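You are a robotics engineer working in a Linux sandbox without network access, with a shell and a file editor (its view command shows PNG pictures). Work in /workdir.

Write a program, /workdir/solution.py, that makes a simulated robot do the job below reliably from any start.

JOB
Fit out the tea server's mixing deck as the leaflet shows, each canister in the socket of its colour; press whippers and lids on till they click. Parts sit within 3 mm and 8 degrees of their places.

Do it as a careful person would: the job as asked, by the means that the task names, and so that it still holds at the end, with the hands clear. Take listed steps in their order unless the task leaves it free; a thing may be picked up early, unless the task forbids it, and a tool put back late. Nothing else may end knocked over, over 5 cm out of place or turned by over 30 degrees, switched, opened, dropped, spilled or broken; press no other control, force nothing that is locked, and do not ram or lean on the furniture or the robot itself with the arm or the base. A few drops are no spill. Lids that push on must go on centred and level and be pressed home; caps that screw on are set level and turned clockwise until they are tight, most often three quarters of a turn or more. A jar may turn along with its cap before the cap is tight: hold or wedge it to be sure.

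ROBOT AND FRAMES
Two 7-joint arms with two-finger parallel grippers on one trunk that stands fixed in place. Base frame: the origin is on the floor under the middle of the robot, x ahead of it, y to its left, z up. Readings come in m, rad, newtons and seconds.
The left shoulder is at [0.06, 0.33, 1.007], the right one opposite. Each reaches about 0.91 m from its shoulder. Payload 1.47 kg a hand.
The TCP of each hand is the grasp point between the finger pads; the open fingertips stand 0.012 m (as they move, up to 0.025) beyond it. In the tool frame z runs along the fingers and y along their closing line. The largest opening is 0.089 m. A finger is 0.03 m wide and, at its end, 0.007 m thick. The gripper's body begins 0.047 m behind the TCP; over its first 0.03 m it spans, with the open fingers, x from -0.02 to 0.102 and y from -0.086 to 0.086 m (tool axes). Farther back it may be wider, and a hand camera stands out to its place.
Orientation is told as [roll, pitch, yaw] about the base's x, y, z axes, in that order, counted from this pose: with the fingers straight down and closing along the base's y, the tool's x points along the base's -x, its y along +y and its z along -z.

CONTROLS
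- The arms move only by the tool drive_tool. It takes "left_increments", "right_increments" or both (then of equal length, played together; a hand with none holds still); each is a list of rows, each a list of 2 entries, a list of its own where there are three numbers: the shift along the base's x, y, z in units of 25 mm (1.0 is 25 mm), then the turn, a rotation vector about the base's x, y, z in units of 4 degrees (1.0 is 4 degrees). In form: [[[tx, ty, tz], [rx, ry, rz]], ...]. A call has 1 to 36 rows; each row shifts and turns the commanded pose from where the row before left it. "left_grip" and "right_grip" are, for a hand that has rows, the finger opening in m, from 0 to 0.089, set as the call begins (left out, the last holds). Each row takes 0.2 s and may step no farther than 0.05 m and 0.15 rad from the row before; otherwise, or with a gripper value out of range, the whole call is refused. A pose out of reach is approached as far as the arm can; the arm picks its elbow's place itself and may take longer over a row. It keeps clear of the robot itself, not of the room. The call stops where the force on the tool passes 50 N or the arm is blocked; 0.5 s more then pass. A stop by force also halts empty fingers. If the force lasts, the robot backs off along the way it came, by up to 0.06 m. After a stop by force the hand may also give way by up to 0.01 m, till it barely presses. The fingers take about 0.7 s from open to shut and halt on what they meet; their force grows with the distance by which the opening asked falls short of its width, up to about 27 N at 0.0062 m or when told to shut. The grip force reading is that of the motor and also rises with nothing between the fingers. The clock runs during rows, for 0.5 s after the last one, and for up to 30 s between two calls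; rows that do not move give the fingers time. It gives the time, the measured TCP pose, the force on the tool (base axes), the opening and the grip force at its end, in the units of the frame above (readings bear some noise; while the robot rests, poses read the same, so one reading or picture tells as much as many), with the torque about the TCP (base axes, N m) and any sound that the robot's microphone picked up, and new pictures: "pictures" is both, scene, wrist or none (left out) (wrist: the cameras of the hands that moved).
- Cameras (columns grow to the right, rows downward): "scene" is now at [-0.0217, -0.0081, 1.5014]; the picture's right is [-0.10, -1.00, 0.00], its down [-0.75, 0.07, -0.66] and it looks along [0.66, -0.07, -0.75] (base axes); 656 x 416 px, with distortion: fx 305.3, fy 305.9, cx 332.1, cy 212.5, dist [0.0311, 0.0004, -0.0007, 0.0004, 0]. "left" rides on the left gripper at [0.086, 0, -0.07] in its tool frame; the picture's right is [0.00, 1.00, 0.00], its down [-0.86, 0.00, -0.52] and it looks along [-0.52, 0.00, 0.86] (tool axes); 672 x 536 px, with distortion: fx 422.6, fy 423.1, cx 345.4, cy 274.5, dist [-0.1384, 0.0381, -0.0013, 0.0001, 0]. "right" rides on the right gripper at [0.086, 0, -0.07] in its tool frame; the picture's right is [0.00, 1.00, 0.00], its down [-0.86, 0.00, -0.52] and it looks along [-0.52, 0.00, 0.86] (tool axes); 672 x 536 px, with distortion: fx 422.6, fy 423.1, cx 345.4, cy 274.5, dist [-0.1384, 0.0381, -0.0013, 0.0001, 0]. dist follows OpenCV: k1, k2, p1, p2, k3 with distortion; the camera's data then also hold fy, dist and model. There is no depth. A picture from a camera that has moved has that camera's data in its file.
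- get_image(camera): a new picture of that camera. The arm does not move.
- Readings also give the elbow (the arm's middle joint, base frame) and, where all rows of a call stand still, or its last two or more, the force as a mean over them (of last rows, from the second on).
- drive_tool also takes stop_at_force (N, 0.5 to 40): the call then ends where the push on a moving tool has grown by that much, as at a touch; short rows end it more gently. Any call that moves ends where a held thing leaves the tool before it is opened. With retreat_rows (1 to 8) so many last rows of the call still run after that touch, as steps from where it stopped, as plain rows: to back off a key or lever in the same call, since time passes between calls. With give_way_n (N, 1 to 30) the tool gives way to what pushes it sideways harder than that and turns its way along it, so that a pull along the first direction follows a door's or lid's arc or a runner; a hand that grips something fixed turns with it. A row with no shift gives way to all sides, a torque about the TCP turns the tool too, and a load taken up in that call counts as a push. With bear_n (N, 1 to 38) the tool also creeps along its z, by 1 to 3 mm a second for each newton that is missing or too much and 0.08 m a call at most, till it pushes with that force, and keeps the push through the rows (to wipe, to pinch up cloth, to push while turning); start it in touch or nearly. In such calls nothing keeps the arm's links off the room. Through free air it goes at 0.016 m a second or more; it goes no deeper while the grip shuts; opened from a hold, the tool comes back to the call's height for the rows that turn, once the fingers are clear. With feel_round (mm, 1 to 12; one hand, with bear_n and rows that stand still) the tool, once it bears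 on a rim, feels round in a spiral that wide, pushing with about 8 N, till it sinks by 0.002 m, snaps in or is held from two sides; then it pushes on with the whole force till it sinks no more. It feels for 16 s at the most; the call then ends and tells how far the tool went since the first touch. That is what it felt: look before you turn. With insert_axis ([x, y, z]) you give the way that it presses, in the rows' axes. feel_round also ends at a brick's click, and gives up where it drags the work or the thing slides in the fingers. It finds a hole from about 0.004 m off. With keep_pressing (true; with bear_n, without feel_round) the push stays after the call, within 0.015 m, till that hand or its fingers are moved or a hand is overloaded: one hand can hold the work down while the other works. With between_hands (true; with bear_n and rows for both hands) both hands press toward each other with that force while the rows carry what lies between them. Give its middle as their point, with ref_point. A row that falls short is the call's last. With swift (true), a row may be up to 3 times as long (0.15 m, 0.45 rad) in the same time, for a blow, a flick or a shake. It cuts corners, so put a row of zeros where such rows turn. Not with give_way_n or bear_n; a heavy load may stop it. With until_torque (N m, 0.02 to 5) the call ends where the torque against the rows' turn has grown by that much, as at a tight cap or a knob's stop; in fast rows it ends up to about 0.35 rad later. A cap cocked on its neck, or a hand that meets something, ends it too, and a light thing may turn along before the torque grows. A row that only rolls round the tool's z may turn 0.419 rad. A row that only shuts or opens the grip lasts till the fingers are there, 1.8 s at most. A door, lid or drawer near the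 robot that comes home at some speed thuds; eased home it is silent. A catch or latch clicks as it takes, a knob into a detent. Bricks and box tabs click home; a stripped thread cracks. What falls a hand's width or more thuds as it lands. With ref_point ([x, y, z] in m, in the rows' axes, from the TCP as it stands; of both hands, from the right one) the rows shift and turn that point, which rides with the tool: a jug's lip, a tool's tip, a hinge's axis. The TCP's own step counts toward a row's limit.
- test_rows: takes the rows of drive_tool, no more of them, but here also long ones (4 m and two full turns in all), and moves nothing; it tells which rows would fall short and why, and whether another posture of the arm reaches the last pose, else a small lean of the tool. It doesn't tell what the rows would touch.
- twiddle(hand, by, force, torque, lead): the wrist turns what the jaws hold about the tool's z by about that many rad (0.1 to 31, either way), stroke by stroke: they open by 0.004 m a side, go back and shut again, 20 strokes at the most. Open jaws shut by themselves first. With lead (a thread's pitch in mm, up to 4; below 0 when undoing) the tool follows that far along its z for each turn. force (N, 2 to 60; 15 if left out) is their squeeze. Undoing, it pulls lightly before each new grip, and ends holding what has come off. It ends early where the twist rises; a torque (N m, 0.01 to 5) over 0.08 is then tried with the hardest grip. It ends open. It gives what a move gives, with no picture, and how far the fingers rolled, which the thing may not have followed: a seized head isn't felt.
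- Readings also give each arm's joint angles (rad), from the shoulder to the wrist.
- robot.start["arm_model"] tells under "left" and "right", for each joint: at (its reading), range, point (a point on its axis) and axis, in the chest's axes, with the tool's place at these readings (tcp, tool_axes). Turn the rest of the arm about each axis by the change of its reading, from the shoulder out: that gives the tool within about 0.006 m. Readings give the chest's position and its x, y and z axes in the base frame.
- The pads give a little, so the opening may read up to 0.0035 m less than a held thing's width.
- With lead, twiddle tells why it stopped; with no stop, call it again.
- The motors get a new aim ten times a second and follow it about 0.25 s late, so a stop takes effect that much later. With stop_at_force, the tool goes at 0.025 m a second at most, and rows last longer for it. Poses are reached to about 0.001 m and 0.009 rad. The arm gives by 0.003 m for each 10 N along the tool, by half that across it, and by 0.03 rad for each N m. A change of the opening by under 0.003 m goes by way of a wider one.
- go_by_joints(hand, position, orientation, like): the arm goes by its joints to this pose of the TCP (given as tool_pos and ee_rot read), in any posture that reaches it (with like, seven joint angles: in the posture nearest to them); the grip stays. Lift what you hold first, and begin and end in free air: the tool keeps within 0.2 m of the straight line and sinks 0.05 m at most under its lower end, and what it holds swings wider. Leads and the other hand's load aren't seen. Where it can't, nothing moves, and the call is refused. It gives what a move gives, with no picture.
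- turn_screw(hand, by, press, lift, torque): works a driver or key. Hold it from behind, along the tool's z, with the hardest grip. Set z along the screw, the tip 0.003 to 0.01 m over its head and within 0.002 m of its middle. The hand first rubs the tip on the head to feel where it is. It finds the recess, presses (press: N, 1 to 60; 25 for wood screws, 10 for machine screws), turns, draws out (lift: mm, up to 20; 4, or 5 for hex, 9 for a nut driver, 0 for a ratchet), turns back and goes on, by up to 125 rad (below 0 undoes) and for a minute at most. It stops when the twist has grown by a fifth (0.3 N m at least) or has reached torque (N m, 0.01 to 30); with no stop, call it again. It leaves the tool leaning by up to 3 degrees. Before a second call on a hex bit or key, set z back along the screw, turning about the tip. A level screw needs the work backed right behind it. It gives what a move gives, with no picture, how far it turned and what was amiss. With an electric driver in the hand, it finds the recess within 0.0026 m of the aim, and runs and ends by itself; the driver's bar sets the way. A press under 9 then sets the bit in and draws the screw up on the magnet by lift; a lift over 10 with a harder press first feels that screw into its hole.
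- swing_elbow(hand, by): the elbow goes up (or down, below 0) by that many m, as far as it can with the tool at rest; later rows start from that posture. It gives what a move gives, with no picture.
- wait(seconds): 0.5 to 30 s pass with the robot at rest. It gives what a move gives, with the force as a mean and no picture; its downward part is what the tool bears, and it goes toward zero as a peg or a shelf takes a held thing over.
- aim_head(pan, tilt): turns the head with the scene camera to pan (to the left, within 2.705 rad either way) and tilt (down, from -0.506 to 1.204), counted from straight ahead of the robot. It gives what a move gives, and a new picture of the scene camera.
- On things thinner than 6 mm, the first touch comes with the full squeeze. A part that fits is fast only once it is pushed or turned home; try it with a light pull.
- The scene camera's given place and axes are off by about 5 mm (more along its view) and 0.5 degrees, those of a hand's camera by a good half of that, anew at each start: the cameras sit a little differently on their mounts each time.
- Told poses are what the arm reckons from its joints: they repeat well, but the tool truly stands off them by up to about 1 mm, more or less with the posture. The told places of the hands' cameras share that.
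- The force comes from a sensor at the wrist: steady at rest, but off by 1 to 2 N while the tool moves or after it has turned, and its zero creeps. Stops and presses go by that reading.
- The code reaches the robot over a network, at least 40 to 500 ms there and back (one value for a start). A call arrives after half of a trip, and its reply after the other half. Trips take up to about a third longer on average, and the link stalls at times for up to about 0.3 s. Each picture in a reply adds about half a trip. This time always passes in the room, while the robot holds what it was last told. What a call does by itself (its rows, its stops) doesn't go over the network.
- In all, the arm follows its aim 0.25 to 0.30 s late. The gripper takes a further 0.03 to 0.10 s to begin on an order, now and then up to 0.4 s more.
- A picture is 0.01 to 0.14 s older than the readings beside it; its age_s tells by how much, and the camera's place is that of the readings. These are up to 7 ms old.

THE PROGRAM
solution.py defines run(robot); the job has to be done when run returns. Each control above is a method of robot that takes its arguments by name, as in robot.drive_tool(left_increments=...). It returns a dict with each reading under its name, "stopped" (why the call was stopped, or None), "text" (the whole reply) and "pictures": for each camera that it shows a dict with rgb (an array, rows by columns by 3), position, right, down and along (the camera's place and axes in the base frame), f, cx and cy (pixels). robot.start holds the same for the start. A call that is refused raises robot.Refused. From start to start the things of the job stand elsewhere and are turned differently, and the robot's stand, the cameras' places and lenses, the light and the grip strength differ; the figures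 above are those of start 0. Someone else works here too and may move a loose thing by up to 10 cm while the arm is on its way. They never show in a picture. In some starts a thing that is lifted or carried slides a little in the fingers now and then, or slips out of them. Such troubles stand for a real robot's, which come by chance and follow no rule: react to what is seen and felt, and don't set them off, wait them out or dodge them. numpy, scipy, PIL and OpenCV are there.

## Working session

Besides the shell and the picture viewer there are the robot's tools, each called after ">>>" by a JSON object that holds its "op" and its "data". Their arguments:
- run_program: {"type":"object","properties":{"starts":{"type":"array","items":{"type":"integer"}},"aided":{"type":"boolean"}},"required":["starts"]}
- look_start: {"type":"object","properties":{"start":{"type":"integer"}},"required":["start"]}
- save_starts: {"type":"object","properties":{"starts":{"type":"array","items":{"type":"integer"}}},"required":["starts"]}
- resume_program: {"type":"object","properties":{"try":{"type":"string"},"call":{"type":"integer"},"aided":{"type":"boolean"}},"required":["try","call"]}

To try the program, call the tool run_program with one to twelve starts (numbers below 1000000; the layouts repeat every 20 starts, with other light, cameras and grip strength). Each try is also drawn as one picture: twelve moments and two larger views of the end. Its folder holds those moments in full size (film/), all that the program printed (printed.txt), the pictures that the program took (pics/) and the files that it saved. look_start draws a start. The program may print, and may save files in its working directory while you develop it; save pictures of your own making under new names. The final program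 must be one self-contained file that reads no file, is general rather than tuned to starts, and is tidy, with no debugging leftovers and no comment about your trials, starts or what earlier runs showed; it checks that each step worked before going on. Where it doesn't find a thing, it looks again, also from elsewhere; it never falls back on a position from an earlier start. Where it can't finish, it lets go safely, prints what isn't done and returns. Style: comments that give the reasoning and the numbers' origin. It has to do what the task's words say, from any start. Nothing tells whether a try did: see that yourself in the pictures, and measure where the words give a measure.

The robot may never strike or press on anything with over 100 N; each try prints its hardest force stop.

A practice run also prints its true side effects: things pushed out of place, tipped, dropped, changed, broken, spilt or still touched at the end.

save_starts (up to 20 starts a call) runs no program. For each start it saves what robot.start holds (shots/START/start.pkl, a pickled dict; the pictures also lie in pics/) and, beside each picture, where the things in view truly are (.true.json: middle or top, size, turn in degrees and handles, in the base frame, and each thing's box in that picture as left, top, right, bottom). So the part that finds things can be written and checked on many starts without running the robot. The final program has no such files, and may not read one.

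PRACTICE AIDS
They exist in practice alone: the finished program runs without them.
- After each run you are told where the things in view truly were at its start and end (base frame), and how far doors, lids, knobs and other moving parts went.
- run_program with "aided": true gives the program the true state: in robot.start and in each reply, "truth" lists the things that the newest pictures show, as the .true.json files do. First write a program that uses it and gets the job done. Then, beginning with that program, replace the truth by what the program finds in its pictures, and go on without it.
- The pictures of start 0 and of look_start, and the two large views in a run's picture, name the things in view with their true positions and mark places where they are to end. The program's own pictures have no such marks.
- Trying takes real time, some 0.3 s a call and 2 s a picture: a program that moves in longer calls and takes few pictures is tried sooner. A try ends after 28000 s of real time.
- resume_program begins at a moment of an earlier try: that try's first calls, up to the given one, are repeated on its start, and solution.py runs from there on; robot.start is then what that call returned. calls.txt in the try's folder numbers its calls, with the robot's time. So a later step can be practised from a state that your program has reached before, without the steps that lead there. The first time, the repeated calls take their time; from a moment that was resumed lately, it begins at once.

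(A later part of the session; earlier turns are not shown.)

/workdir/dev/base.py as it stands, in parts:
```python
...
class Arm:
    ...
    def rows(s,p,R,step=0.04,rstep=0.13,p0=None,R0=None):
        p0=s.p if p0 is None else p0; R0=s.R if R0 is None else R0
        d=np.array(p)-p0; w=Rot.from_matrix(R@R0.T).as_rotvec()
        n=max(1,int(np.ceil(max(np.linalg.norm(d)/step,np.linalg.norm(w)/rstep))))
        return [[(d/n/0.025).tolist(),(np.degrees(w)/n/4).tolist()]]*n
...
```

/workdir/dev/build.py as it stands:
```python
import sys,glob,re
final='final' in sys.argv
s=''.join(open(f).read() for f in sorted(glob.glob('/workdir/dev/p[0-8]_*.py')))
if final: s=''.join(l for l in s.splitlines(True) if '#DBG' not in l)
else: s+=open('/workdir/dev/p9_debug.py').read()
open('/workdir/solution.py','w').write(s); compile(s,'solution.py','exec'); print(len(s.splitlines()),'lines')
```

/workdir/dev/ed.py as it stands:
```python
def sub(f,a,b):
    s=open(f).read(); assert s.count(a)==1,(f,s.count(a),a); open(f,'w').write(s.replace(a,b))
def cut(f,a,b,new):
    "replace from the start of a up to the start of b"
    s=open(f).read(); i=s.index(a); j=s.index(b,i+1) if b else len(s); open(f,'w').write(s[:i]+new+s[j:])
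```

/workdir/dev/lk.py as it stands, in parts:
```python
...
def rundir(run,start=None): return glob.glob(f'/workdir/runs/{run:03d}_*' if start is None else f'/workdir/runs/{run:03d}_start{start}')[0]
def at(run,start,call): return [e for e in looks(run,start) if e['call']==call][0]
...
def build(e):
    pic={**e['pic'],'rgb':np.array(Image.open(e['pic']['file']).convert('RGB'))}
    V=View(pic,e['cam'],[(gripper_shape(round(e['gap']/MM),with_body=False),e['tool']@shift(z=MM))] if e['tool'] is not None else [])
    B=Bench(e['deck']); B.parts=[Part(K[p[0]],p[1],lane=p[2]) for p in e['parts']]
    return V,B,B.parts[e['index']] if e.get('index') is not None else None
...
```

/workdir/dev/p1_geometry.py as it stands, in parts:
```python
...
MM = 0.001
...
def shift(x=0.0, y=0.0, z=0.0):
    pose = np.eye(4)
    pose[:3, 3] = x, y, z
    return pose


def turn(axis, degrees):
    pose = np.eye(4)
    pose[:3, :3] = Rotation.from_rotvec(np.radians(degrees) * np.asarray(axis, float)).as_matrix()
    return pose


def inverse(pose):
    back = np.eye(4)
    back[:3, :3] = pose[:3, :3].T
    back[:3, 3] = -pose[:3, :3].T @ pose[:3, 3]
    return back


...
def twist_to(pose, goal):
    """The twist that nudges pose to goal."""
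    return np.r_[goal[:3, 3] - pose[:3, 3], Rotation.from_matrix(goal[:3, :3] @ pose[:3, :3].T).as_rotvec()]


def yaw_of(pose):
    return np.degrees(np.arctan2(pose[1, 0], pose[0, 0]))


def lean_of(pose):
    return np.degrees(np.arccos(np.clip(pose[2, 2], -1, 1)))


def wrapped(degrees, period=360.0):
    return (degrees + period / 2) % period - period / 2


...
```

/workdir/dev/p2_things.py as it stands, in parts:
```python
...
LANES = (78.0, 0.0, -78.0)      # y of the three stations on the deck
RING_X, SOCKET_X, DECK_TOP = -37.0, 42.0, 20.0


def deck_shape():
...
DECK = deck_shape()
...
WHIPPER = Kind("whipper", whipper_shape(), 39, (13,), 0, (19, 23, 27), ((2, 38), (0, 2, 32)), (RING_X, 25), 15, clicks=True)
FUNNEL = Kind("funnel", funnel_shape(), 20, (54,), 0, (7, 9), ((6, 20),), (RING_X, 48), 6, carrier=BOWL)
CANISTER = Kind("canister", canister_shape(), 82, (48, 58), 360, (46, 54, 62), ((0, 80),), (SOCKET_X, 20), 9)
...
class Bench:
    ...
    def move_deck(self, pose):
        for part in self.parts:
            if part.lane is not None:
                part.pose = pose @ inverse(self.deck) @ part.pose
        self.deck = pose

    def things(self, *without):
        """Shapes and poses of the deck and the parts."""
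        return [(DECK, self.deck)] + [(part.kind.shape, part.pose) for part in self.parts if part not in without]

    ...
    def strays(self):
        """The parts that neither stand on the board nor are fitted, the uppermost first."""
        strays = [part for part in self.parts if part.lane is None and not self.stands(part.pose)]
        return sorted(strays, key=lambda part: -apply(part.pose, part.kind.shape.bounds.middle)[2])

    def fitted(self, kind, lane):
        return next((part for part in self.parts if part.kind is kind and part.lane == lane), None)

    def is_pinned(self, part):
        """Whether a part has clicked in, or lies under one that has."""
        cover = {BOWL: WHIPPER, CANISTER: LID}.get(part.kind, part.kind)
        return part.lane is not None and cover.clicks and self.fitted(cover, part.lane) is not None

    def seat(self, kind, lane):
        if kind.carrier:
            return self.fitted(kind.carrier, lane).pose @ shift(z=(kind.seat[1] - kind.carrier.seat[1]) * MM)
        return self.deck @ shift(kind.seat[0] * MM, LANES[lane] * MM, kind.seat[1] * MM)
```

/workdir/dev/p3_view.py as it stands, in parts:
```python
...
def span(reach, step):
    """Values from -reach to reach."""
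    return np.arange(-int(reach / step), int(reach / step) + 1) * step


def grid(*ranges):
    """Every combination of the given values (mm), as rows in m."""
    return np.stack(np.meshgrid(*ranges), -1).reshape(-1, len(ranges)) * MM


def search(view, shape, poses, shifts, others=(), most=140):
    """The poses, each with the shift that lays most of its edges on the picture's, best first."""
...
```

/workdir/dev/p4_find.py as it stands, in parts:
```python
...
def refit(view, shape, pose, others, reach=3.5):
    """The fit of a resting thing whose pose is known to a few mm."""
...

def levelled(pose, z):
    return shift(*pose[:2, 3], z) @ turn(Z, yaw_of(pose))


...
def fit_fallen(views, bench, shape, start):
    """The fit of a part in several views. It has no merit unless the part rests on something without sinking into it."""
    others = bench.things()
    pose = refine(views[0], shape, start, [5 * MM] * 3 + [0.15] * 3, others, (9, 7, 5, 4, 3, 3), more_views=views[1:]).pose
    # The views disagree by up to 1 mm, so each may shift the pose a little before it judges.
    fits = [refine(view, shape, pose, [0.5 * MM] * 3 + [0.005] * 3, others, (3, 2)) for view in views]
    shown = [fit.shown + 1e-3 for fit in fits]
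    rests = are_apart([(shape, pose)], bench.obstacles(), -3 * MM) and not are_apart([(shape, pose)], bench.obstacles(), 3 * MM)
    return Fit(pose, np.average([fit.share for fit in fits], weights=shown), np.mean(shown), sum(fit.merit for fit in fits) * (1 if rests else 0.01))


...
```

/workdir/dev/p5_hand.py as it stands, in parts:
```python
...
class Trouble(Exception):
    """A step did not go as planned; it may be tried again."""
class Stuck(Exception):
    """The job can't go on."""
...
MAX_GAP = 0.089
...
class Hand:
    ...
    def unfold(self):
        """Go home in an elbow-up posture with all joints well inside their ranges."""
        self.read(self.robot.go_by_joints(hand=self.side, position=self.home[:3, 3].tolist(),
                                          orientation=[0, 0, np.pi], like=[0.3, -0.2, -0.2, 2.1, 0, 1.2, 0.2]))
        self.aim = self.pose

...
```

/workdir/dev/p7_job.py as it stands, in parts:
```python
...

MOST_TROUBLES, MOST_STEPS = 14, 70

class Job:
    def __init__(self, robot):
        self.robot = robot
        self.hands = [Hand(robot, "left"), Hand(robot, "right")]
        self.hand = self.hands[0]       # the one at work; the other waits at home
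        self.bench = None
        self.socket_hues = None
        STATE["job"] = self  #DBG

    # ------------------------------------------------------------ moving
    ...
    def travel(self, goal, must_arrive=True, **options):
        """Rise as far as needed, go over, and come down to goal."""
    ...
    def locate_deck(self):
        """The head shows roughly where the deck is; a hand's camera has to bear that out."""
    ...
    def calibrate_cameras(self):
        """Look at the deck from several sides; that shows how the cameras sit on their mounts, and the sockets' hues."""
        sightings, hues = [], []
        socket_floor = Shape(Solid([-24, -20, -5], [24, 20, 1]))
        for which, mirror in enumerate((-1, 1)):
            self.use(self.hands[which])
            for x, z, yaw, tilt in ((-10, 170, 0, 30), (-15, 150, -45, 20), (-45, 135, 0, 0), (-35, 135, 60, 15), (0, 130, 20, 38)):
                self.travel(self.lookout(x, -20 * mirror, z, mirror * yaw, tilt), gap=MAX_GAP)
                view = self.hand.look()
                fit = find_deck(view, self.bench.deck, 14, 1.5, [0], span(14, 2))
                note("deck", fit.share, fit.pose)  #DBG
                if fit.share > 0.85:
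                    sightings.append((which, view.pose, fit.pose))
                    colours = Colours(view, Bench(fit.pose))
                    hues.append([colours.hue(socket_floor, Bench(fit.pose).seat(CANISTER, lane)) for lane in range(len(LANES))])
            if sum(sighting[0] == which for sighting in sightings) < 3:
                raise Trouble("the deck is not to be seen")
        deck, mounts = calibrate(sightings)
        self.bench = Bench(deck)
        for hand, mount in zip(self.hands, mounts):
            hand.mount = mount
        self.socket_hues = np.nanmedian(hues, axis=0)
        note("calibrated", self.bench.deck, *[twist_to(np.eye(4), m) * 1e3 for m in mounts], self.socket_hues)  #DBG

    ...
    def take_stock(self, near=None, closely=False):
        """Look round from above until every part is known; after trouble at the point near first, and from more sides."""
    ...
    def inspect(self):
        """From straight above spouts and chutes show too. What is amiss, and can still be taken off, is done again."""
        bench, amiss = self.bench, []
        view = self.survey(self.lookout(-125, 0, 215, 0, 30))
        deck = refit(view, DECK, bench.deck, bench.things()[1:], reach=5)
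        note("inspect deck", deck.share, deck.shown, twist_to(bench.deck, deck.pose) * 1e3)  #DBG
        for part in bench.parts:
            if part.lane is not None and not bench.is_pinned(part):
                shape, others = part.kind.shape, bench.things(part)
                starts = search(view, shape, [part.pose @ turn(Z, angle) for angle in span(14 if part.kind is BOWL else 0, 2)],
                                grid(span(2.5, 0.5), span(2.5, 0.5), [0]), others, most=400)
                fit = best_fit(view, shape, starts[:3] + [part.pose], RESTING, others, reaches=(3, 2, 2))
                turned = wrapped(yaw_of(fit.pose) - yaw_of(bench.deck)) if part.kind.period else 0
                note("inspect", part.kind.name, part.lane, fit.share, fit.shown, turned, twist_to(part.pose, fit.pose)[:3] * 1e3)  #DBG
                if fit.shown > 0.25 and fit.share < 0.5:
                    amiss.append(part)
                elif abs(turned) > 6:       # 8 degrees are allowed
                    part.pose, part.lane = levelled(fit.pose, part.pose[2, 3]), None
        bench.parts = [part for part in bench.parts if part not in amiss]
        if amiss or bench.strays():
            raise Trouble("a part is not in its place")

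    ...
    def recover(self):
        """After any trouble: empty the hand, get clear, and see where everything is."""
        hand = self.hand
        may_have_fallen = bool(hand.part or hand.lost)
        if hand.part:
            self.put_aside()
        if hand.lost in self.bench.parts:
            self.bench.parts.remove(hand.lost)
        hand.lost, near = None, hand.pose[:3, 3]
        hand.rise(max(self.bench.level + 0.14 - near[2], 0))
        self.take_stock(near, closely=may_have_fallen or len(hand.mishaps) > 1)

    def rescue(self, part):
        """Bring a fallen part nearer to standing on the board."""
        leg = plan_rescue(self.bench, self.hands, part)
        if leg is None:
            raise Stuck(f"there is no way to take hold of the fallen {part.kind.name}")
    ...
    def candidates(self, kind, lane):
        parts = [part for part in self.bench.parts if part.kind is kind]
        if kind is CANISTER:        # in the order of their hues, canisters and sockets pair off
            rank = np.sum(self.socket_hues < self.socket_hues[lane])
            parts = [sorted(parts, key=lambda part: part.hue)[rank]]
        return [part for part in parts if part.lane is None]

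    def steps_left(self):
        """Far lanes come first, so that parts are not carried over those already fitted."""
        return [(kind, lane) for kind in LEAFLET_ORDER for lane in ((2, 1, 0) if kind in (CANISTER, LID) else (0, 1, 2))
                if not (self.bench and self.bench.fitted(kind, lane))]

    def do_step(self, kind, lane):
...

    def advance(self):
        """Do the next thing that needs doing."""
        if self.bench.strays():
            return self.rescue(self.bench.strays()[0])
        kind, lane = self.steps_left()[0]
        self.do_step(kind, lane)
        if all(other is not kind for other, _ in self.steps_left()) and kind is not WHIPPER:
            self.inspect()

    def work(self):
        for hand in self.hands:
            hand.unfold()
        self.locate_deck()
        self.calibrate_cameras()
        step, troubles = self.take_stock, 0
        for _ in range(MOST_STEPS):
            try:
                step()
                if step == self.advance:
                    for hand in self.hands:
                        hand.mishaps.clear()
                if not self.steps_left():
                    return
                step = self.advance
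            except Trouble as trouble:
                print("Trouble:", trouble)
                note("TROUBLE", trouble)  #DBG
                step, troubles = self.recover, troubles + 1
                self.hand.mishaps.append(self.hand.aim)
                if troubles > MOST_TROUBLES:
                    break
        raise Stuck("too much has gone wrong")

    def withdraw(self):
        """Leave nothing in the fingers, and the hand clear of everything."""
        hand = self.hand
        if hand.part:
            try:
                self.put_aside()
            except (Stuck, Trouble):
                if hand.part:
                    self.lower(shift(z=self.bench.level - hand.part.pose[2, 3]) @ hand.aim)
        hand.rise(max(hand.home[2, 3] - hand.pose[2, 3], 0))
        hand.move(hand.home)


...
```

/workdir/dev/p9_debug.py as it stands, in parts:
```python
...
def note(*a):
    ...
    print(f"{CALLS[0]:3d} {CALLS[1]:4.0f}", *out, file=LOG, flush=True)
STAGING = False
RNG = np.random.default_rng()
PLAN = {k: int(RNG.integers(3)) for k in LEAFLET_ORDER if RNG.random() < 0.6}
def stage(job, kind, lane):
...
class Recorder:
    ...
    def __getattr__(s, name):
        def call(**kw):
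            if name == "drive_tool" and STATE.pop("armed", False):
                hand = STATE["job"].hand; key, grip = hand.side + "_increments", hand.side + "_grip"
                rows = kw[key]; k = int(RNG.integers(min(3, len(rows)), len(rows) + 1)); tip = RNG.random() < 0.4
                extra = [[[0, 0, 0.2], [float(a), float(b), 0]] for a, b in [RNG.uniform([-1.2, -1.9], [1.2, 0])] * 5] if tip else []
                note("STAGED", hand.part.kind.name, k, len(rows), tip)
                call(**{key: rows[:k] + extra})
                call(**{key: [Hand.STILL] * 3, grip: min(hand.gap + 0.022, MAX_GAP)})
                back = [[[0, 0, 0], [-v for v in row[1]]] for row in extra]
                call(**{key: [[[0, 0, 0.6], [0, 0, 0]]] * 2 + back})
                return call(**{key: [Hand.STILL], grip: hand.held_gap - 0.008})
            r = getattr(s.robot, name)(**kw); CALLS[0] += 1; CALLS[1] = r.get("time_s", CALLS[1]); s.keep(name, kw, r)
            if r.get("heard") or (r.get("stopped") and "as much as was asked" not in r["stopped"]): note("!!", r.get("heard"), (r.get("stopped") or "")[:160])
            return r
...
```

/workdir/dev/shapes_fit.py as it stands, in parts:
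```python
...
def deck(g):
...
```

```bash
cat /tmp/o1.txt /tmp/o2.txt; nproc
```

```text
12 3 0 bowl 23s share 0.31 shown 0.15 merit -0 none lean 102 [567. -57. 882.]
12 3 1 bowl 24s share 0.95 shown 0.84 merit 138 FOUND lean 21 [([-0.7, -0.3, 0.3], 22)]
12 3 2 canister 57s share 0.96 shown 0.85 merit 193 FOUND lean 1 [([-1.3, 0.0, 0.6], 0)]
12 3 3 lid 28s share 0.49 shown 0.31 merit -0 none lean 110 [561. -21. 877.]
12 3 4 lid 27s share 0.57 shown 0.50 merit 0 none lean 19 [553.  28. 879.]
12 3 5 lid 26s share 0.90 shown 0.67 merit 74 FOUND lean 82 [([-0.0, -1.2, 1.5], 81)]
12 3 6 lid 27s share 0.43 shown 0.25 merit -0 none lean 97 [554.  54. 879.]
12 3 7 lid 28s share 0.55 shown 0.44 merit -0 none lean 36 [ 543. -120.  869.]
12 3 8 lid 27s share 0.29 shown 0.18 merit -0 none lean 96 [ 564. -511.  883.]
12 3 9 lid 27s share 0.49 shown 0.82 merit -0 none lean 70 [569. -10. 845.]
12 3 10 lid 27s share 0.40 shown 0.23 merit -0 none lean 89 [563.   3. 877.]
12 3 11 lid 27s share 0.32 shown 0.16 merit -0 none lean 101 [ 561. -515.  887.]
12 3 12 lid 26s share 0.54 shown 0.37 merit 0 none lean 72 [565. -67. 858.]
12 3 13 lid 26s share 0.29 shown 0.23 merit -0 none lean 104 [ 571. -268.  880.]
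12 3 14 lid 26s share 0.31 shown 0.18 merit -0 none lean 99 [ 567. -536.  882.]
12 3 15 lid 26s share 0.47 shown 0.35 merit -0 none lean 44 [551.  36. 879.]
12 3 16 lid 26s share 0.45 shown 0.85 merit -0 none lean 176 [ 532. -346.  751.]
12 3 17 lid 26s share 0.30 shown 0.30 merit -0 none lean 87 [ 560. -102.  871.]
12 3 18 lid 23s share 0.41 shown 0.24 merit -0 none lean 76 [556. -25. 880.]
12 3 19 lid 26s share 0.31 shown 0.25 merit -0 none lean 80 [ 556. -162.  880.]
12 18 0 whipper 9s share 0.96 shown 0.79 merit 89 FOUND lean 0 [([0.4, -0.0, 1.1], 0)]
12 18 1 whipper 8s share 0.93 shown 0.39 merit 0 none lean 175 [650.  46. 760.]
12 18 2 whipper 8s share 0.83 shown 0.12 merit 0 none lean 50 [612. -40. 741.]
12 18 3 whipper 8s share 0.73 shown 0.37 merit 0 none lean 115 [656.  46. 761.]
12 19 0 canister 56s share 0.99 shown 0.86 merit 210 FOUND lean 0 [([0.5, 1.2, -0.4], 0)]
12 0 0 canister 59s share 0.87 shown 0.57 merit 117 FOUND lean 90 [([-0.2, -1.1, -1.6], 90)]
12 2 0 bowl 27s share 0.95 shown 0.81 merit 133 FOUND lean 24 [([0.9, -1.8, -0.9], 25)]
12 2 1 whipper 9s share 0.84 shown 0.96 merit 55 FOUND lean 105 [([0.4, -1.1, -0.5], 105)]
13 22 0 bowl 35s share 0.99 shown 0.89 merit 215 FOUND lean 0 [([-0.7, -0.5, -2.1], 0)]
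13 22 1 canister 79s share 0.89 shown 0.86 merit 216 FOUND lean 1 [([-0.4, 0.2, 0.7], 0)]
13 22 2 canister 78s share 0.88 shown 0.60 merit 164 FOUND lean 90 [([-0.3, -1.2, -0.4], 90)]
13 22 3 canister 76s share 0.90 shown 0.59 merit 167 FOUND lean 89 [([-0.7, -0.7, -0.2], 90)]
13 22 4 canister 75s share 0.97 shown 0.83 merit 263 FOUND lean 0 [([-0.4, -0.6, 0.0], 0)]
2
```

```bash
cd /workdir/dev; cat > /tmp/e.py <<'E'
from ed import *
sub('p4_find.py',"sum(fit.merit for fit in fits) * (1 if rests else 0.01))","rests * sum(fit.merit for fit in fits))")
sub('p4_find.py','''def levelled(pose, z):''','''def follow_deck(view, bench):
    """The fit of the deck with its parts on it. It is a loose thing too, and may have been moved by up to 10 cm."""
    def fit_at(pose):
        load = [(part.kind.shape, pose @ inverse(bench.deck) @ part.pose) for part in bench.parts if part.lane is not None]
        return refit(view, DECK, pose, load + bench.things(*(part for part in bench.parts if part.lane is not None))[1:], reach=5)

    fit = fit_at(bench.deck)
    if fit.share > 0.75:
        return fit
    starts = search(view.coarse, DECK, [bench.deck @ turn(Z, angle) for angle in span(40, 1.5)], grid(span(110, 2), span(110, 2), [0]))
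    return max([fit] + [fit_at(start) for start in starts[:8]], key=lambda fit: fit.merit)


def levelled(pose, z):''')
E
PYTHONPATH=. python3 /tmp/e.py; python3 build.py
cat > t30.py <<'E'
from lk import *
import re,time
solution.note=lambda *a:None
rng=np.random.default_rng(0)
for st in map(int,sys.argv[1:]):
    for l in open(rundir(13,st)+'/log.txt'):
        m=re.match(r'\s*(\d+) +\d+ inspect deck (\S+) (\S+)',l)
        if m:
            V,B,_=build(at(13,st,int(m[1]))); true=B.deck
            a=rng.uniform(0,6.28); r=rng.uniform(.03,.1); B.move_deck(shift(r*np.cos(a),r*np.sin(a))@true@turn(Z,rng.uniform(-30,30)))
            t=time.time(); f=follow_deck(V,B); print(st,m[1],m[2],m[3],f'-> {f.share:.2f} {f.shown:.2f}',(twist_to(true,f.pose)*1e3).round(1),round(time.time()-t))
E
python3 t30.py 20 21 22 & python3 t30.py 23 24 25; wait
```

```text
1806 lines
23 73 0.95 0.69 -> 0.94 0.71 [-0.2  0.5  0.1  1.4  1.6 -1. ] 18
23 154 0.96 0.68 -> 0.96 0.69 [-0.1  0.7 -0.1  0.7  0.1 -1.1] 15
23 195 0.89 0.38 -> 0.89 0.41 [ 0.2  0.1 -0.1  1.  -0.3  2.6] 15
23 237 0.91 0.39 -> 0.93 0.40 [ 0.3  0.4 -0.5  2.7  1.1  4. ] 14
24 96 0.96 0.69 -> 0.96 0.69 [-0.1  0.1 -0.  -1.2  4.8 -0.9] 14
24 181 0.97 0.69 -> 0.96 0.70 [-0.5  0.  -0.1 -1.2  4.7 -0.1] 11
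24 224 0.92 0.39 -> 0.94 0.37 [-0.1  0.3 -1.3  1.6  0.3  1.2] 12
24 267 0.90 0.39 -> 0.89 0.40 [-0.3  0.2 -0.5 -0.3  1.1  1.2] 12
25 96 0.97 0.69 -> 0.97 0.69 [-0.2 -0.4  0.3 -3.4  6.  -0.5] 11
25 173 0.97 0.69 -> 0.97 0.69 [ 0.1 -0.1  0.1 -2.6  4.4 -0.5] 10
25 216 0.97 0.38 -> 0.98 0.38 [ 0.1 -0.2  0.5 -2.5  0.8  2. ] 10
25 271 0.99 0.38 -> 0.96 0.38 [ 0.2 -0.2  0.1  0.3  1.6  1.7] 11
20 73 0.98 0.70 -> 0.97 0.69 [-0.3 -0.4  0.7  0.2 -0.6 -0.3] 16
20 154 0.96 0.69 -> 0.97 0.70 [ 0.2 -0.5  0.2 -0.8  2.1 -1.4] 15
20 196 0.91 0.39 -> 0.94 0.37 [ 0.2  0.7 -1.   1.2  2.1  3.4] 17
20 237 0.92 0.39 -> 0.95 0.39 [ 0.5  0.3 -0.7 -1.2  0.8  2.4] 15
21 72 0.94 0.69 -> 0.95 0.69 [-0.2  0.7 -0.3 -0.8  2.2 -1.6] 14
21 154 0.92 0.69 -> 0.92 0.69 [-0.2  0.4 -0.2  2.   0.7  2.7] 12
21 196 0.93 0.39 -> 0.91 0.41 [-0.2  0.6 -0.4  1.3  2.   0.7] 11
21 238 0.95 0.39 -> 0.95 0.39 [-0.1  0.9 -0.4  1.6  4.6 -0.6] 11
22 91 0.98 0.70 -> 0.98 0.69 [-0.3  0.4  0.3 -0.6  4.8  1. ] 11
22 168 0.97 0.69 -> 0.97 0.71 [-0.2  0.2  0.3 -0.4  5.3  0.6] 11
22 283 0.94 0.38 -> 0.96 0.38 [ 0.7  0.3 -1.   0.2  2.2  2. ] 11
22 324 0.93 0.39 -> 0.93 0.39 [ 0.6 -0.4 -0.8 -3.1  0.4  0.6] 11
```

```bash
cd /workdir/dev; cat > /tmp/e.py <<'E'
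from ed import *
f='p7_job.py'
sub(f,"MOST_TROUBLES, MOST_STEPS = 14, 70","MOST_TROUBLES, MOST_STEPS = 20, 110")
sub(f,'''        self.socket_hues = None
''','''        self.socket_hues = None
        self.is_inspected = True        # no longer so after each step of the leaflet, and after anything may have fallen
''')
sub(f,'''            if sum(sighting[0] == which for sighting in sightings) < 3:
''','''            if sum(sighting[0] == which for sighting in sightings) < 3:
                self.travel(self.hand.home)
''')
sub(f,'''        deck = refit(view, DECK, bench.deck, bench.things()[1:], reach=5)
        note("inspect deck", deck.share, deck.shown, twist_to(bench.deck, deck.pose) * 1e3)  #DBG
''','''        deck = follow_deck(view, bench)
        note("inspect deck", deck.share, deck.shown, twist_to(bench.deck, deck.pose) * 1e3)  #DBG
        if deck.share < 0.65:
            raise Trouble("the deck is not to be seen")
        bench.move_deck(levelled(deck.pose, bench.level))
        self.is_inspected = True
''')
sub(f,'''                elif abs(turned) > 6:       # 8 degrees are allowed
''','''                elif abs(turned) > MOST_TURN:
''')
sub(f,'''        bench.parts = [part for part in bench.parts if part not in amiss]
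        if amiss or bench.strays():
''','''        bench.parts = [part for part in bench.parts if part not in amiss]
        if amiss:
''')
sub(f,'''        hand.lost, near = None, hand.pose[:3, 3]
''','''        hand.lost, near = None, hand.pose[:3, 3]
        self.is_inspected &= not may_have_fallen
''')
sub(f,'''        self.take_stock(near, closely=may_have_fallen or len(hand.mishaps) > 1)
''','''        self.take_stock(near, closely=may_have_fallen or len(hand.mishaps) > 1)
        for kind, lane in self.steps_left():        # what has dropped right into its place may stay there
            for part in self.candidates(kind, lane):
                if not kind.clicks and self.bench.is_seated(part, lane):
                    part.lane = lane
''')
cut(f,'    def advance(self):','    def withdraw(self):','''    def advance(self):
        """Do the next thing that needs doing."""
        bench = self.bench
        if bench.strays():
            self.rescue(bench.strays()[0])
        elif not self.is_inspected:
            return self.inspect()
        else:
            kind, lane = self.steps_left()[0]
            canister = bench.fitted(CANISTER, lane)
            if kind is FUNNEL and canister and not bench.is_pinned(canister):
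                self.rescue(canister)       # its chute stands over the funnel's place
            else:
                self.do_step(kind, lane)
                self.is_inspected = kind is WHIPPER or any(other is kind for other, _ in self.steps_left())
        for hand in self.hands:
            hand.mishaps.clear()

    def get_bearings(self):
        self.locate_deck()
        self.calibrate_cameras()
        self.take_stock()

    def work(self):
        for hand in self.hands:
            hand.unfold()
        step, troubles = self.get_bearings, 0
        for _ in range(MOST_STEPS):
            try:
                step()
                if self.is_inspected and not self.steps_left():
                    return
                step = self.advance
            except Trouble as trouble:
                print("Trouble:", trouble)
                note("TROUBLE", trouble)  #DBG
                step, troubles = self.get_bearings if self.socket_hues is None else self.recover, troubles + 1
                self.hand.mishaps.append(self.hand.aim)
                if troubles > MOST_TROUBLES:
                    break
        raise Stuck("too much has gone wrong")

''')
sub('p2_things.py','''    def seat(self, kind, lane):''','''    def is_seated(self, part, lane):
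        if part.kind.carrier and not self.fitted(part.kind.carrier, lane):
            return False
        offset = inverse(self.seat(part.kind, lane)) @ part.pose
        turned = wrapped(yaw_of(offset), part.kind.period) if part.kind.period else 0
        return np.linalg.norm(offset[:3, 3]) < 2.2 * MM and lean_of(offset) < 2 and abs(turned) < MOST_TURN

    def seat(self, kind, lane):''')
sub('p2_things.py','''RING_X, SOCKET_X, DECK_TOP = -37.0, 42.0, 20.0
''','''RING_X, SOCKET_X, DECK_TOP = -37.0, 42.0, 20.0
MOST_TURN = 6                   # degrees; the job allows 8, and a picture tells a bowl's turn to about 1
''')
f='p9_debug.py'
sub(f,'STAGING = False','STAGING = True')
sub(f,'if RNG.random() < 0.6}','if RNG.random() < 0.8}')
cut(f,'                rows = kw[key]; k =','            r = getattr(s.robot','''                rows = kw[key]; k = int(RNG.integers(min(2, len(rows)), len(rows) + 1)); tip = RNG.random() < 0.15
                extra = [[[0, 0, 0.2], [float(a), float(b), 0]] for a, b in [RNG.uniform([-1.2, -1.9], [1.2, 0])] * 5] if tip else []
                note("STAGED", hand.part.kind.name, k, len(rows), tip)
                call(**{key: rows[:k] + extra})
                call(**{key: (rows[k:k + 2] if not tip else []) + [Hand.STILL] * 2, grip: min(hand.gap + RNG.uniform(0.004, 0.02), MAX_GAP)})
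                back = [[[0, 0, 0], [-v for v in row[1]]] for row in extra]
                call(**{key: [[[0, 0, 0.6], [0, 0, 0]]] * 2 + back})
                return call(**{key: [Hand.STILL], grip: hand.held_gap - 0.008})
''')
E
PYTHONPATH=. python3 /tmp/e.py; python3 build.py
```

```text
1834 lines
```

```bash
cd /workdir/dev; cat > /tmp/e.py <<'E'
from ed import *
sub('p7_job.py','''                    part.lane = lane

    def rescue''','''                    part.pose, part.lane = levelled(part.pose, self.bench.seat(kind, lane)[2, 3]), lane

    def rescue''')
E
PYTHONPATH=. python3 /tmp/e.py; python3 build.py
```

```text
1834 lines
```

>>> {"op": "run_program", "data": {"starts": [26,27,28,29,30,31,32,33], "aided": true}}

```text
start 26: the program ran to its end; ended at 758 s after 352 calls; force stops 0; side effects: none; picture: runs/014_start26/film.png
truly, at the start (base frame, m): mixing deck middle [0.69, -0.053, 0.77], turned -91.0 degrees; mixing bowl middle [0.565, -0.222, 0.767], turned -91.0 degrees; blue funnel middle [0.658, -0.224, 0.76], turned -91.0 degrees; green canister middle [0.594, 0.2, 0.791], turned -91.0 degrees; mixing bowl middle [0.563, -0.304, 0.767], turned -91.0 degrees; blue funnel middle [0.656, -0.306, 0.76], turned -91.0 degrees; brown canister middle [0.596, 0.281, 0.791], turned -91.0 degrees; mixing bowl middle [0.562, -0.386, 0.767], turned -91.0 degrees; blue funnel middle [0.655, -0.388, 0.76], turned -91.0 degrees; red canister middle [0.593, 0.118, 0.791], turned -91.0 degrees; yellow whipper middle [0.729, -0.225, 0.769], turned -91.0 degrees; canister lid middle [0.728, 0.115, 0.758], turned -91.0 degrees; yellow whipper middle [0.727, -0.307, 0.769], turned -91.0 degrees; canister lid middle [0.73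, 0.197, 0.758], turned -91.0 degrees; yellow whipper middle [0.726, -0.389, 0.769], turned -91.0 degrees; canister lid middle [0.731, 0.279, 0.758], turned -91.0 degrees
truly, at the end (base frame, m): mixing deck middle [0.69, -0.052, 0.77], turned -91.0 degrees; mixing bowl middle [0.646, 0.026, 0.787], turned -90.0 degrees; blue funnel middle [0.655, 0.026, 0.808], turned -92.0 degrees; green canister middle [0.708, 0.025, 0.811], turned -91.0 degrees; mixing bowl middle [0.644, -0.051, 0.787], turned -90.0 degrees; blue funnel middle [0.652, -0.13, 0.808], turned -135.0 degrees; brown canister middle [0.707, -0.053, 0.811], turned -91.0 degrees; mixing bowl middle [0.643, -0.13, 0.787], turned -90.0 degrees; blue funnel middle [0.653, -0.051, 0.808], turned -93.0 degrees; red canister middle [0.705, -0.13, 0.811], turned -91.0 degrees; canister lid middle [0.734, 0.024, 0.854], turned -91.0 degrees; canister lid middle [0.731, -0.131, 0.854], turned -91.0 degrees; yellow whipper middle [0.651, -0.13, 0.795], turned -93.0 degrees; canister lid middle [0.732, -0.053, 0.854], turned -91.0 degrees
Trouble: the funnel slipped out of the right hand
Trouble: the canister slipped out of the right hand
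Trouble: the lid does not go in
Trouble: the lid slipped out of the left hand
All parts are fitted.

start 27: the program ran to its end; ended at 680 s after 303 calls; force stops 0; side effects: none; picture: runs/014_start27/film.png
truly, at the start (base frame, m): mixing deck middle [0.689, -0.049, 0.77], turned -90.0 degrees; mixing bowl middle [0.568, -0.221, 0.767], turned -90.0 degrees; blue funnel middle [0.661, -0.221, 0.76], turned -90.0 degrees; green canister middle [0.588, 0.201, 0.791], turned -90.0 degrees; mixing bowl middle [0.568, -0.303, 0.767], turned -90.0 degrees; blue funnel middle [0.661, -0.303, 0.76], turned -90.0 degrees; brown canister middle [0.588, 0.283, 0.791], turned -90.0 degrees; mixing bowl middle [0.568, -0.385, 0.767], turned -90.0 degrees; blue funnel middle [0.661, -0.385, 0.76], turned -90.0 degrees; red canister middle [0.588, 0.119, 0.791], turned -90.0 degrees; yellow whipper middle [0.732, -0.221, 0.769], turned -90.0 degrees; canister lid middle [0.724, 0.119, 0.758], turned -90.0 degrees; yellow whipper middle [0.732, -0.303, 0.769], turned -90.0 degrees; canister lid middle [0.724, 0.201, 0.758], turned -90.0 degrees; yellow whipper middle [0.732, -0.385, 0.769], turned -90.0 degrees; canister lid middle [0.724, 0.283, 0.758], turned -90.0 degrees
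truly, at the end (base frame, m): mixing deck middle [0.689, -0.049, 0.77], turned -90.0 degrees; mixing bowl middle [0.643, 0.029, 0.787], turned -90.0 degrees; blue funnel middle [0.652, 0.029, 0.808], turned -90.0 degrees; green canister middle [0.588, 0.201, 0.791], turned -90.0 degrees; mixing bowl middle [0.643, -0.049, 0.787], turned -91.0 degrees; blue funnel middle [0.653, -0.049, 0.808], turned -94.0 degrees; brown canister middle [0.588, 0.283, 0.791], turned -90.0 degrees; mixing bowl middle [0.644, -0.126, 0.787], turned -90.0 degrees; blue funnel middle [0.653, -0.126, 0.808], turned -122.0 degrees; red canister middle [0.705, -0.127, 0.811], turned -89.0 degrees; yellow whipper middle [0.652, 0.029, 0.795], turned -90.0 degrees; canister lid middle [0.724, 0.119, 0.758], turned -90.0 degrees; yellow whipper middle [0.652, -0.049, 0.795], turned -68.0 degrees; canister lid middle [0.724, 0.201, 0.758], turned -90.0 degrees; yellow whipper middle [0.652, -0.127, 0.795], turned -90.0 degrees; canister lid middle [0.724, 0.283, 0.758], turned -90.0 degrees
Trouble: the bowl has slid in the fingers
Trouble: the bowl slipped out of the right hand
Trouble: the whipper has slid too far in the fingers
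Trouble: the funnel slipped out of the right hand
Trouble: the canister has slid in the fingers
Trouble: the canister has slid in the fingers
Stopped: there is no place to put the canister down
Not done (counted from the left): canister 3, canister 2, canister 1, lid 3, lid 2, lid 1

start 28: the program ran to its end; ended at 940 s after 383 calls; force stops 0; side effects: none; picture: runs/014_start28/film.png
truly, at the start (base frame, m): mixing deck middle [0.698, -0.043, 0.77], turned -91.0 degrees; mixing bowl middle [0.575, -0.213, 0.767], turned -91.0 degrees; blue funnel middle [0.668, -0.214, 0.76], turned -91.0 degrees; green canister middle [0.601, 0.208, 0.791], turned -91.0 degrees; mixing bowl middle [0.574, -0.295, 0.767], turned -91.0 degrees; blue funnel middle [0.667, -0.296, 0.76], turned -91.0 degrees; brown canister middle [0.602, 0.29, 0.791], turned -91.0 degrees; mixing bowl middle [0.573, -0.377, 0.767], turned -91.0 degrees; blue funnel middle [0.666, -0.378, 0.76], turned -91.0 degrees; red canister middle [0.6, 0.126, 0.791], turned -91.0 degrees; yellow whipper middle [0.739, -0.215, 0.769], turned -91.0 degrees; canister lid middle [0.735, 0.125, 0.758], turned -91.0 degrees; yellow whipper middle [0.738, -0.297, 0.769], turned -91.0 degrees; canister lid middle [0.736, 0.207, 0.758], turned -91.0 degrees; yellow whipper middle [0.737, -0.379, 0.769], turned -91.0 degrees; canister lid middle [0.737, 0.289, 0.758], turned -91.0 degrees
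truly, at the end (base frame, m): mixing deck middle [0.698, -0.043, 0.77], turned -91.0 degrees; mixing bowl middle [0.654, 0.036, 0.787], turned -91.0 degrees; blue funnel middle [0.663, 0.035, 0.808], turned -91.0 degrees; green canister middle [0.717, 0.036, 0.811], turned -91.0 degrees; mixing bowl middle [0.653, -0.042, 0.787], turned -90.0 degrees; blue funnel middle [0.662, -0.043, 0.808], turned 13.0 degrees; brown canister middle [0.715, -0.042, 0.811], turned -91.0 degrees; mixing bowl middle [0.652, -0.12, 0.787], turned -91.0 degrees; blue funnel middle [0.661, -0.121, 0.808], turned -91.0 degrees; red canister middle [0.714, -0.121, 0.811], turned -91.0 degrees; yellow whipper middle [0.662, 0.036, 0.795], turned -91.0 degrees; canister lid middle [0.742, 0.035, 0.854], turned -91.0 degrees; yellow whipper middle [0.661, -0.042, 0.795], turned -91.0 degrees; canister lid middle [0.74, -0.121, 0.854], turned -90.0 degrees; yellow whipper middle [0.661, -0.12, 0.795], turned -91.0 degrees; canister lid middle [0.74, -0.043, 0.854], turned -91.0 degrees
Trouble: the bowl slipped out of the right hand
Trouble: the funnel slipped out of the right hand
Trouble: the canister slipped out of the left hand
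Trouble: the lid does not go in
All parts are fitted.

start 29: the program ran to its end; ended at 860 s after 336 calls; force stops 0; side effects: none; picture: runs/014_start29/film.png
truly, at the start (base frame, m): mixing deck middle [0.684, -0.01, 0.77], turned -89.0 degrees; mixing bowl middle [0.565, -0.184, 0.767], turned -89.0 degrees; blue funnel middle [0.658, -0.183, 0.76], turned -89.0 degrees; green canister middle [0.579, 0.238, 0.791], turned -89.0 degrees; mixing bowl middle [0.566, -0.266, 0.767], turned -89.0 degrees; blue funnel middle [0.659, -0.265, 0.76], turned -89.0 degrees; brown canister middle [0.578, 0.32, 0.791], turned -89.0 degrees; mixing bowl middle [0.568, -0.348, 0.767], turned -89.0 degrees; blue funnel middle [0.661, -0.347, 0.76], turned -89.0 degrees; red canister middle [0.581, 0.156, 0.791], turned -89.0 degrees; yellow whipper middle [0.729, -0.181, 0.769], turned -89.0 degrees; canister lid middle [0.716, 0.158, 0.758], turned -89.0 degrees; yellow whipper middle [0.73, -0.263, 0.769], turned -89.0 degrees; canister lid middle [0.715, 0.24, 0.758], turned -89.0 degrees; yellow whipper middle [0.732, -0.345, 0.769], turned -89.0 degrees; canister lid middle [0.714, 0.322, 0.758], turned -89.0 degrees
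truly, at the end (base frame, m): mixing deck middle [0.684, -0.01, 0.77], turned -89.0 degrees; mixing bowl middle [0.637, 0.068, 0.787], turned -89.0 degrees; blue funnel middle [0.658, -0.183, 0.76], turned -89.0 degrees; green canister middle [0.579, 0.238, 0.791], turned -89.0 degrees; mixing bowl middle [0.638, -0.01, 0.787], turned -89.0 degrees; blue funnel middle [0.659, -0.265, 0.76], turned -89.0 degrees; brown canister middle [0.578, 0.32, 0.791], turned -89.0 degrees; mixing bowl middle [0.639, -0.089, 0.787], turned -89.0 degrees; blue funnel middle [0.661, -0.347, 0.76], turned -89.0 degrees; red canister middle [0.581, 0.156, 0.791], turned -89.0 degrees; yellow whipper middle [0.755, -0.191, 0.761], turned -71.0 degrees; canister lid middle [0.716, 0.158, 0.758], turned -89.0 degrees; yellow whipper middle [0.73, -0.263, 0.769], turned -89.0 degrees; canister lid middle [0.715, 0.24, 0.758], turned -89.0 degrees; yellow whipper middle [0.732, -0.345, 0.769], turned -89.0 degrees; canister lid middle [0.714, 0.322, 0.758], turned -89.0 degrees
Trouble: the bowl slipped out of the right hand
Trouble: the whipper slipped out of the right hand
Trouble: the right hand did not get there (out of reach)
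Trouble: the right hand did not get there (out of reach)
Trouble: the right hand did not get there (out of reach)
Trouble: the right hand did not get there (out of reach)
Trouble: the right hand did not get there (out of reach)
Trouble: the right hand did not get there (out of reach)
Trouble: the right hand did not get there (out of reach)
Trouble: the right hand did not get there (out of reach)
Trouble: the right hand did not get there (out of reach)
Trouble: the right hand did not get there (out of reach)
Trouble: the right hand did not get there (out of reach)
Trouble: the right hand did not get there (out of reach)
Trouble: the right hand did not get there (out of reach)
Trouble: the right hand did not get there (out of reach)
Trouble: the right hand did not get there (out of reach)
Trouble: the right hand did not get there (out of reach)
Trouble: the right hand did not get there (out of reach)
Trouble: the right hand did not get there (out of reach)
Trouble: the right hand did not get there (out of reach)
Stopped: too much has gone wrong
Not done (counted from the left): whipper 1, whipper 2, whipper 3, funnel 1, funnel 2, funnel 3, canister 3, canister 2, canister 1, lid 3, lid 2, lid 1

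start 30: the program ran to its end; ended at 1640 s after 610 calls; force stops 0; side effects: none; picture: runs/014_start30/film.png
truly, at the start (base frame, m): mixing deck middle [0.682, -0.055, 0.77], turned -90.0 degrees; mixing bowl middle [0.562, -0.228, 0.767], turned -90.0 degrees; blue funnel middle [0.655, -0.227, 0.76], turned -90.0 degrees; green canister middle [0.579, 0.195, 0.791], turned -90.0 degrees; mixing bowl middle [0.563, -0.309, 0.767], turned -90.0 degrees; blue funnel middle [0.656, -0.309, 0.76], turned -90.0 degrees; brown canister middle [0.578, 0.277, 0.791], turned -90.0 degrees; mixing bowl middle [0.563, -0.391, 0.767], turned -90.0 degrees; blue funnel middle [0.656, -0.391, 0.76], turned -90.0 degrees; red canister middle [0.58, 0.113, 0.791], turned -90.0 degrees; yellow whipper middle [0.726, -0.226, 0.769], turned -90.0 degrees; canister lid middle [0.715, 0.114, 0.758], turned -90.0 degrees; yellow whipper middle [0.727, -0.308, 0.769], turned -90.0 degrees; canister lid middle [0.715, 0.196, 0.758], turned -90.0 degrees; yellow whipper middle [0.727, -0.39, 0.769], turned -90.0 degrees; canister lid middle [0.714, 0.278, 0.758], turned -90.0 degrees
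truly, at the end (base frame, m): mixing deck middle [0.682, -0.054, 0.77], turned -90.0 degrees; mixing bowl middle [0.636, 0.023, 0.787], turned -89.0 degrees; blue funnel middle [0.646, 0.023, 0.808], turned -89.0 degrees; green canister middle [0.698, 0.024, 0.811], turned -89.0 degrees; mixing bowl middle [0.636, -0.055, 0.787], turned -89.0 degrees; blue funnel middle [0.646, -0.055, 0.808], turned -89.0 degrees; brown canister middle [0.698, -0.055, 0.811], turned -90.0 degrees; mixing bowl middle [0.637, -0.133, 0.787], turned -88.0 degrees; blue funnel middle [0.647, -0.132, 0.808], turned -85.0 degrees; red canister middle [0.7, -0.132, 0.811], turned -90.0 degrees; yellow whipper middle [0.644, 0.023, 0.795], turned -89.0 degrees; canister lid middle [0.724, 0.024, 0.854], turned -89.0 degrees; yellow whipper middle [0.645, -0.055, 0.795], turned -89.0 degrees; canister lid middle [0.725, -0.132, 0.854], turned -89.0 degrees; yellow whipper middle [0.645, -0.133, 0.795], turned -104.0 degrees; canister lid middle [0.723, -0.054, 0.854], turned -89.0 degrees
Trouble: the whipper slipped out of the right hand
Trouble: the funnel slipped out of the right hand
Trouble: the canister slipped out of the left hand
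Trouble: the place for the lid is not to be seen
Trouble: the place for the lid is not to be seen
Trouble: the place for the lid is not to be seen
Trouble: the place for the lid is not to be seen
Trouble: the place for the lid is not to be seen
Trouble: the place for the lid is not to be seen
Trouble: the place for the lid is not to be seen
Trouble: the place for the lid is not to be seen
Trouble: the place for the lid is not to be seen
Trouble: the place for the lid is not to be seen
Trouble: the lid slipped out of the left hand
All parts are fitted.

start 31: the program ran to its end; ended at 1200 s after 486 calls; force stops 0; side effects: none; picture: runs/014_start31/film.png
truly, at the start (base frame, m): mixing deck middle [0.692, -0.01, 0.77], turned -91.0 degrees; mixing bowl middle [0.569, -0.181, 0.767], turned -91.0 degrees; blue funnel middle [0.662, -0.182, 0.76], turned -91.0 degrees; green canister middle [0.594, 0.241, 0.791], turned -91.0 degrees; mixing bowl middle [0.568, -0.263, 0.767], turned -91.0 degrees; blue funnel middle [0.661, -0.264, 0.76], turned -91.0 degrees; brown canister middle [0.595, 0.323, 0.791], turned -91.0 degrees; mixing bowl middle [0.567, -0.345, 0.767], turned -91.0 degrees; blue funnel middle [0.66, -0.346, 0.76], turned -91.0 degrees; red canister middle [0.593, 0.159, 0.791], turned -91.0 degrees; yellow whipper middle [0.733, -0.183, 0.769], turned -91.0 degrees; canister lid middle [0.729, 0.157, 0.758], turned -91.0 degrees; yellow whipper middle [0.732, -0.265, 0.769], turned -91.0 degrees; canister lid middle [0.73, 0.239, 0.758], turned -91.0 degrees; yellow whipper middle [0.731, -0.347, 0.769], turned -91.0 degrees; canister lid middle [0.731, 0.321, 0.758], turned -91.0 degrees
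truly, at the end (base frame, m): mixing deck middle [0.692, -0.01, 0.77], turned -91.0 degrees; mixing bowl middle [0.647, -0.01, 0.787], turned -90.0 degrees; blue funnel middle [0.654, -0.087, 0.808], turned -145.0 degrees; green canister middle [0.71, 0.068, 0.811], turned -91.0 degrees; mixing bowl middle [0.648, 0.068, 0.787], turned -90.0 degrees; blue funnel middle [0.657, 0.067, 0.808], turned -100.0 degrees; brown canister middle [0.709, -0.01, 0.811], turned -91.0 degrees; mixing bowl middle [0.646, -0.088, 0.787], turned -90.0 degrees; blue funnel middle [0.656, -0.01, 0.808], turned -91.0 degrees; red canister middle [0.707, -0.088, 0.811], turned -91.0 degrees; yellow whipper middle [0.656, 0.068, 0.795], turned -91.0 degrees; canister lid middle [0.736, 0.068, 0.854], turned -91.0 degrees; yellow whipper middle [0.655, -0.01, 0.795], turned 107.0 degrees; canister lid middle [0.733, -0.088, 0.854], turned -91.0 degrees; yellow whipper middle [0.654, -0.088, 0.795], turned -91.0 degrees; canister lid middle [0.735, -0.011, 0.854], turned -90.0 degrees
Trouble: the bowl slipped out of the right hand
Trouble: the whipper slipped out of the right hand
Trouble: the whipper is no longer where it was
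Trouble: the funnel slipped out of the right hand
Trouble: the canister slipped out of the left hand
Trouble: the lid slipped out of the left hand
All parts are fitted.

start 32: the program ran to its end; ended at 1679 s after 640 calls; force stops 0; side effects: none; picture: runs/014_start32/film.png
truly, at the start (base frame, m): mixing deck middle [0.69, -0.051, 0.77], turned -90.0 degrees; mixing bowl middle [0.568, -0.222, 0.767], turned -90.0 degrees; blue funnel middle [0.661, -0.223, 0.76], turned -90.0 degrees; green canister middle [0.59, 0.199, 0.791], turned -90.0 degrees; mixing bowl middle [0.568, -0.304, 0.767], turned -90.0 degrees; blue funnel middle [0.661, -0.305, 0.76], turned -90.0 degrees; brown canister middle [0.591, 0.281, 0.791], turned -90.0 degrees; mixing bowl middle [0.568, -0.386, 0.767], turned -90.0 degrees; blue funnel middle [0.661, -0.387, 0.76], turned -90.0 degrees; red canister middle [0.59, 0.117, 0.791], turned -90.0 degrees; yellow whipper middle [0.732, -0.223, 0.769], turned -90.0 degrees; canister lid middle [0.726, 0.117, 0.758], turned -90.0 degrees; yellow whipper middle [0.732, -0.305, 0.769], turned -90.0 degrees; canister lid middle [0.726, 0.199, 0.758], turned -90.0 degrees; yellow whipper middle [0.732, -0.387, 0.769], turned -90.0 degrees; canister lid middle [0.726, 0.281, 0.758], turned -90.0 degrees
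truly, at the end (base frame, m): mixing deck middle [0.69, -0.051, 0.77], turned -90.0 degrees; mixing bowl middle [0.645, 0.027, 0.787], turned -91.0 degrees; blue funnel middle [0.654, 0.026, 0.808], turned -91.0 degrees; green canister middle [0.707, 0.028, 0.811], turned -90.0 degrees; mixing bowl middle [0.644, -0.05, 0.787], turned -91.0 degrees; blue funnel middle [0.654, -0.051, 0.808], turned -157.0 degrees; brown canister middle [0.707, -0.051, 0.811], turned -90.0 degrees; mixing bowl middle [0.644, -0.128, 0.787], turned -91.0 degrees; blue funnel middle [0.654, -0.129, 0.808], turned -91.0 degrees; red canister middle [0.706, -0.129, 0.811], turned -90.0 degrees; yellow whipper middle [0.653, 0.028, 0.795], turned -80.0 degrees; canister lid middle [0.732, 0.028, 0.854], turned -90.0 degrees; yellow whipper middle [0.653, -0.05, 0.795], turned -57.0 degrees; canister lid middle [0.731, -0.129, 0.854], turned -90.0 degrees; yellow whipper middle [0.653, -0.128, 0.795], turned -91.0 degrees; canister lid middle [0.733, -0.051, 0.854], turned -90.0 degrees
Trouble: the whipper slipped out of the right hand
Trouble: the whipper does not go in
Trouble: the funnel slipped out of the right hand
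Trouble: the left hand did not get there (stopped in row 10 (left hand): the force on the tool changed by as much as was asked; the commanded pose now lies on the row's line, as far along as the tool got)
Trouble: the right hand did not get there (stopped in row 10 (right hand): the force on the tool changed by as much as was asked; the commanded pose now lies on the row's line, as far along as the tool got)
Trouble: the canister slipped out of the left hand
Trouble: the lid does not go in
Trouble: the place for the lid is not to be seen
Trouble: the place for the lid is not to be seen
Trouble: the place for the lid is not to be seen
Trouble: the place for the lid is not to be seen
Trouble: the place for the lid is not to be seen
Trouble: the place for the lid is not to be seen
Trouble: a part is not in its place
Trouble: the lid slipped out of the left hand
All parts are fitted.

start 33: the program ran to its end; ended at 1150 s after 435 calls; force stops 0; side effects: none; picture: runs/014_start33/film.png
truly, at the start (base frame, m): mixing deck middle [0.693, -0.035, 0.77], turned -91.0 degrees; mixing bowl middle [0.57, -0.206, 0.767], turned -91.0 degrees; blue funnel middle [0.663, -0.207, 0.76], turned -91.0 degrees; green canister middle [0.596, 0.216, 0.791], turned -91.0 degrees; mixing bowl middle [0.569, -0.288, 0.767], turned -91.0 degrees; blue funnel middle [0.662, -0.289, 0.76], turned -91.0 degrees; brown canister middle [0.597, 0.298, 0.791], turned -91.0 degrees; mixing bowl middle [0.568, -0.37, 0.767], turned -91.0 degrees; blue funnel middle [0.661, -0.371, 0.76], turned -91.0 degrees; red canister middle [0.595, 0.134, 0.791], turned -91.0 degrees; yellow whipper middle [0.734, -0.208, 0.769], turned -91.0 degrees; canister lid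 middle [0.73, 0.132, 0.758], turned -91.0 degrees; yellow whipper middle [0.733, -0.29, 0.769], turned -91.0 degrees; canister lid middle [0.731, 0.214, 0.758], turned -91.0 degrees; yellow whipper middle [0.732, -0.372, 0.769], turned -91.0 degrees; canister lid middle [0.732, 0.296, 0.758], turned -91.0 degrees
truly, at the end (base frame, m): mixing deck middle [0.693, -0.035, 0.77], turned -91.0 degrees; mixing bowl middle [0.647, -0.113, 0.787], turned -92.0 degrees; blue funnel middle [0.658, 0.042, 0.808], turned -91.0 degrees; green canister middle [0.71, 0.043, 0.811], turned -91.0 degrees; mixing bowl middle [0.648, 0.043, 0.787], turned -89.0 degrees; blue funnel middle [0.657, -0.036, 0.808], turned -91.0 degrees; brown canister middle [0.71, -0.036, 0.811], turned -91.0 degrees; mixing bowl middle [0.647, -0.035, 0.787], turned -90.0 degrees; blue funnel middle [0.656, -0.112, 0.808], turned -91.0 degrees; red canister middle [0.709, -0.114, 0.811], turned -90.0 degrees; yellow whipper middle [0.657, 0.043, 0.795], turned -91.0 degrees; canister lid middle [0.735, 0.043, 0.854], turned -90.0 degrees; yellow whipper middle [0.656, -0.035, 0.795], turned -85.0 degrees; canister lid middle [0.735, -0.114, 0.854], turned -90.0 degrees; yellow whipper middle [0.655, -0.113, 0.795], turned -91.0 degrees; canister lid middle [0.736, -0.036, 0.854], turned -90.0 degrees
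Trouble: the bowl slipped out of the right hand
Trouble: the whipper slipped out of the right hand
Trouble: the canister slipped out of the right hand
Trouble: the lid does not go in
Trouble: the right hand did not get there (out of reach)
Trouble: the lid slipped out of the left hand
All parts are fitted.
```

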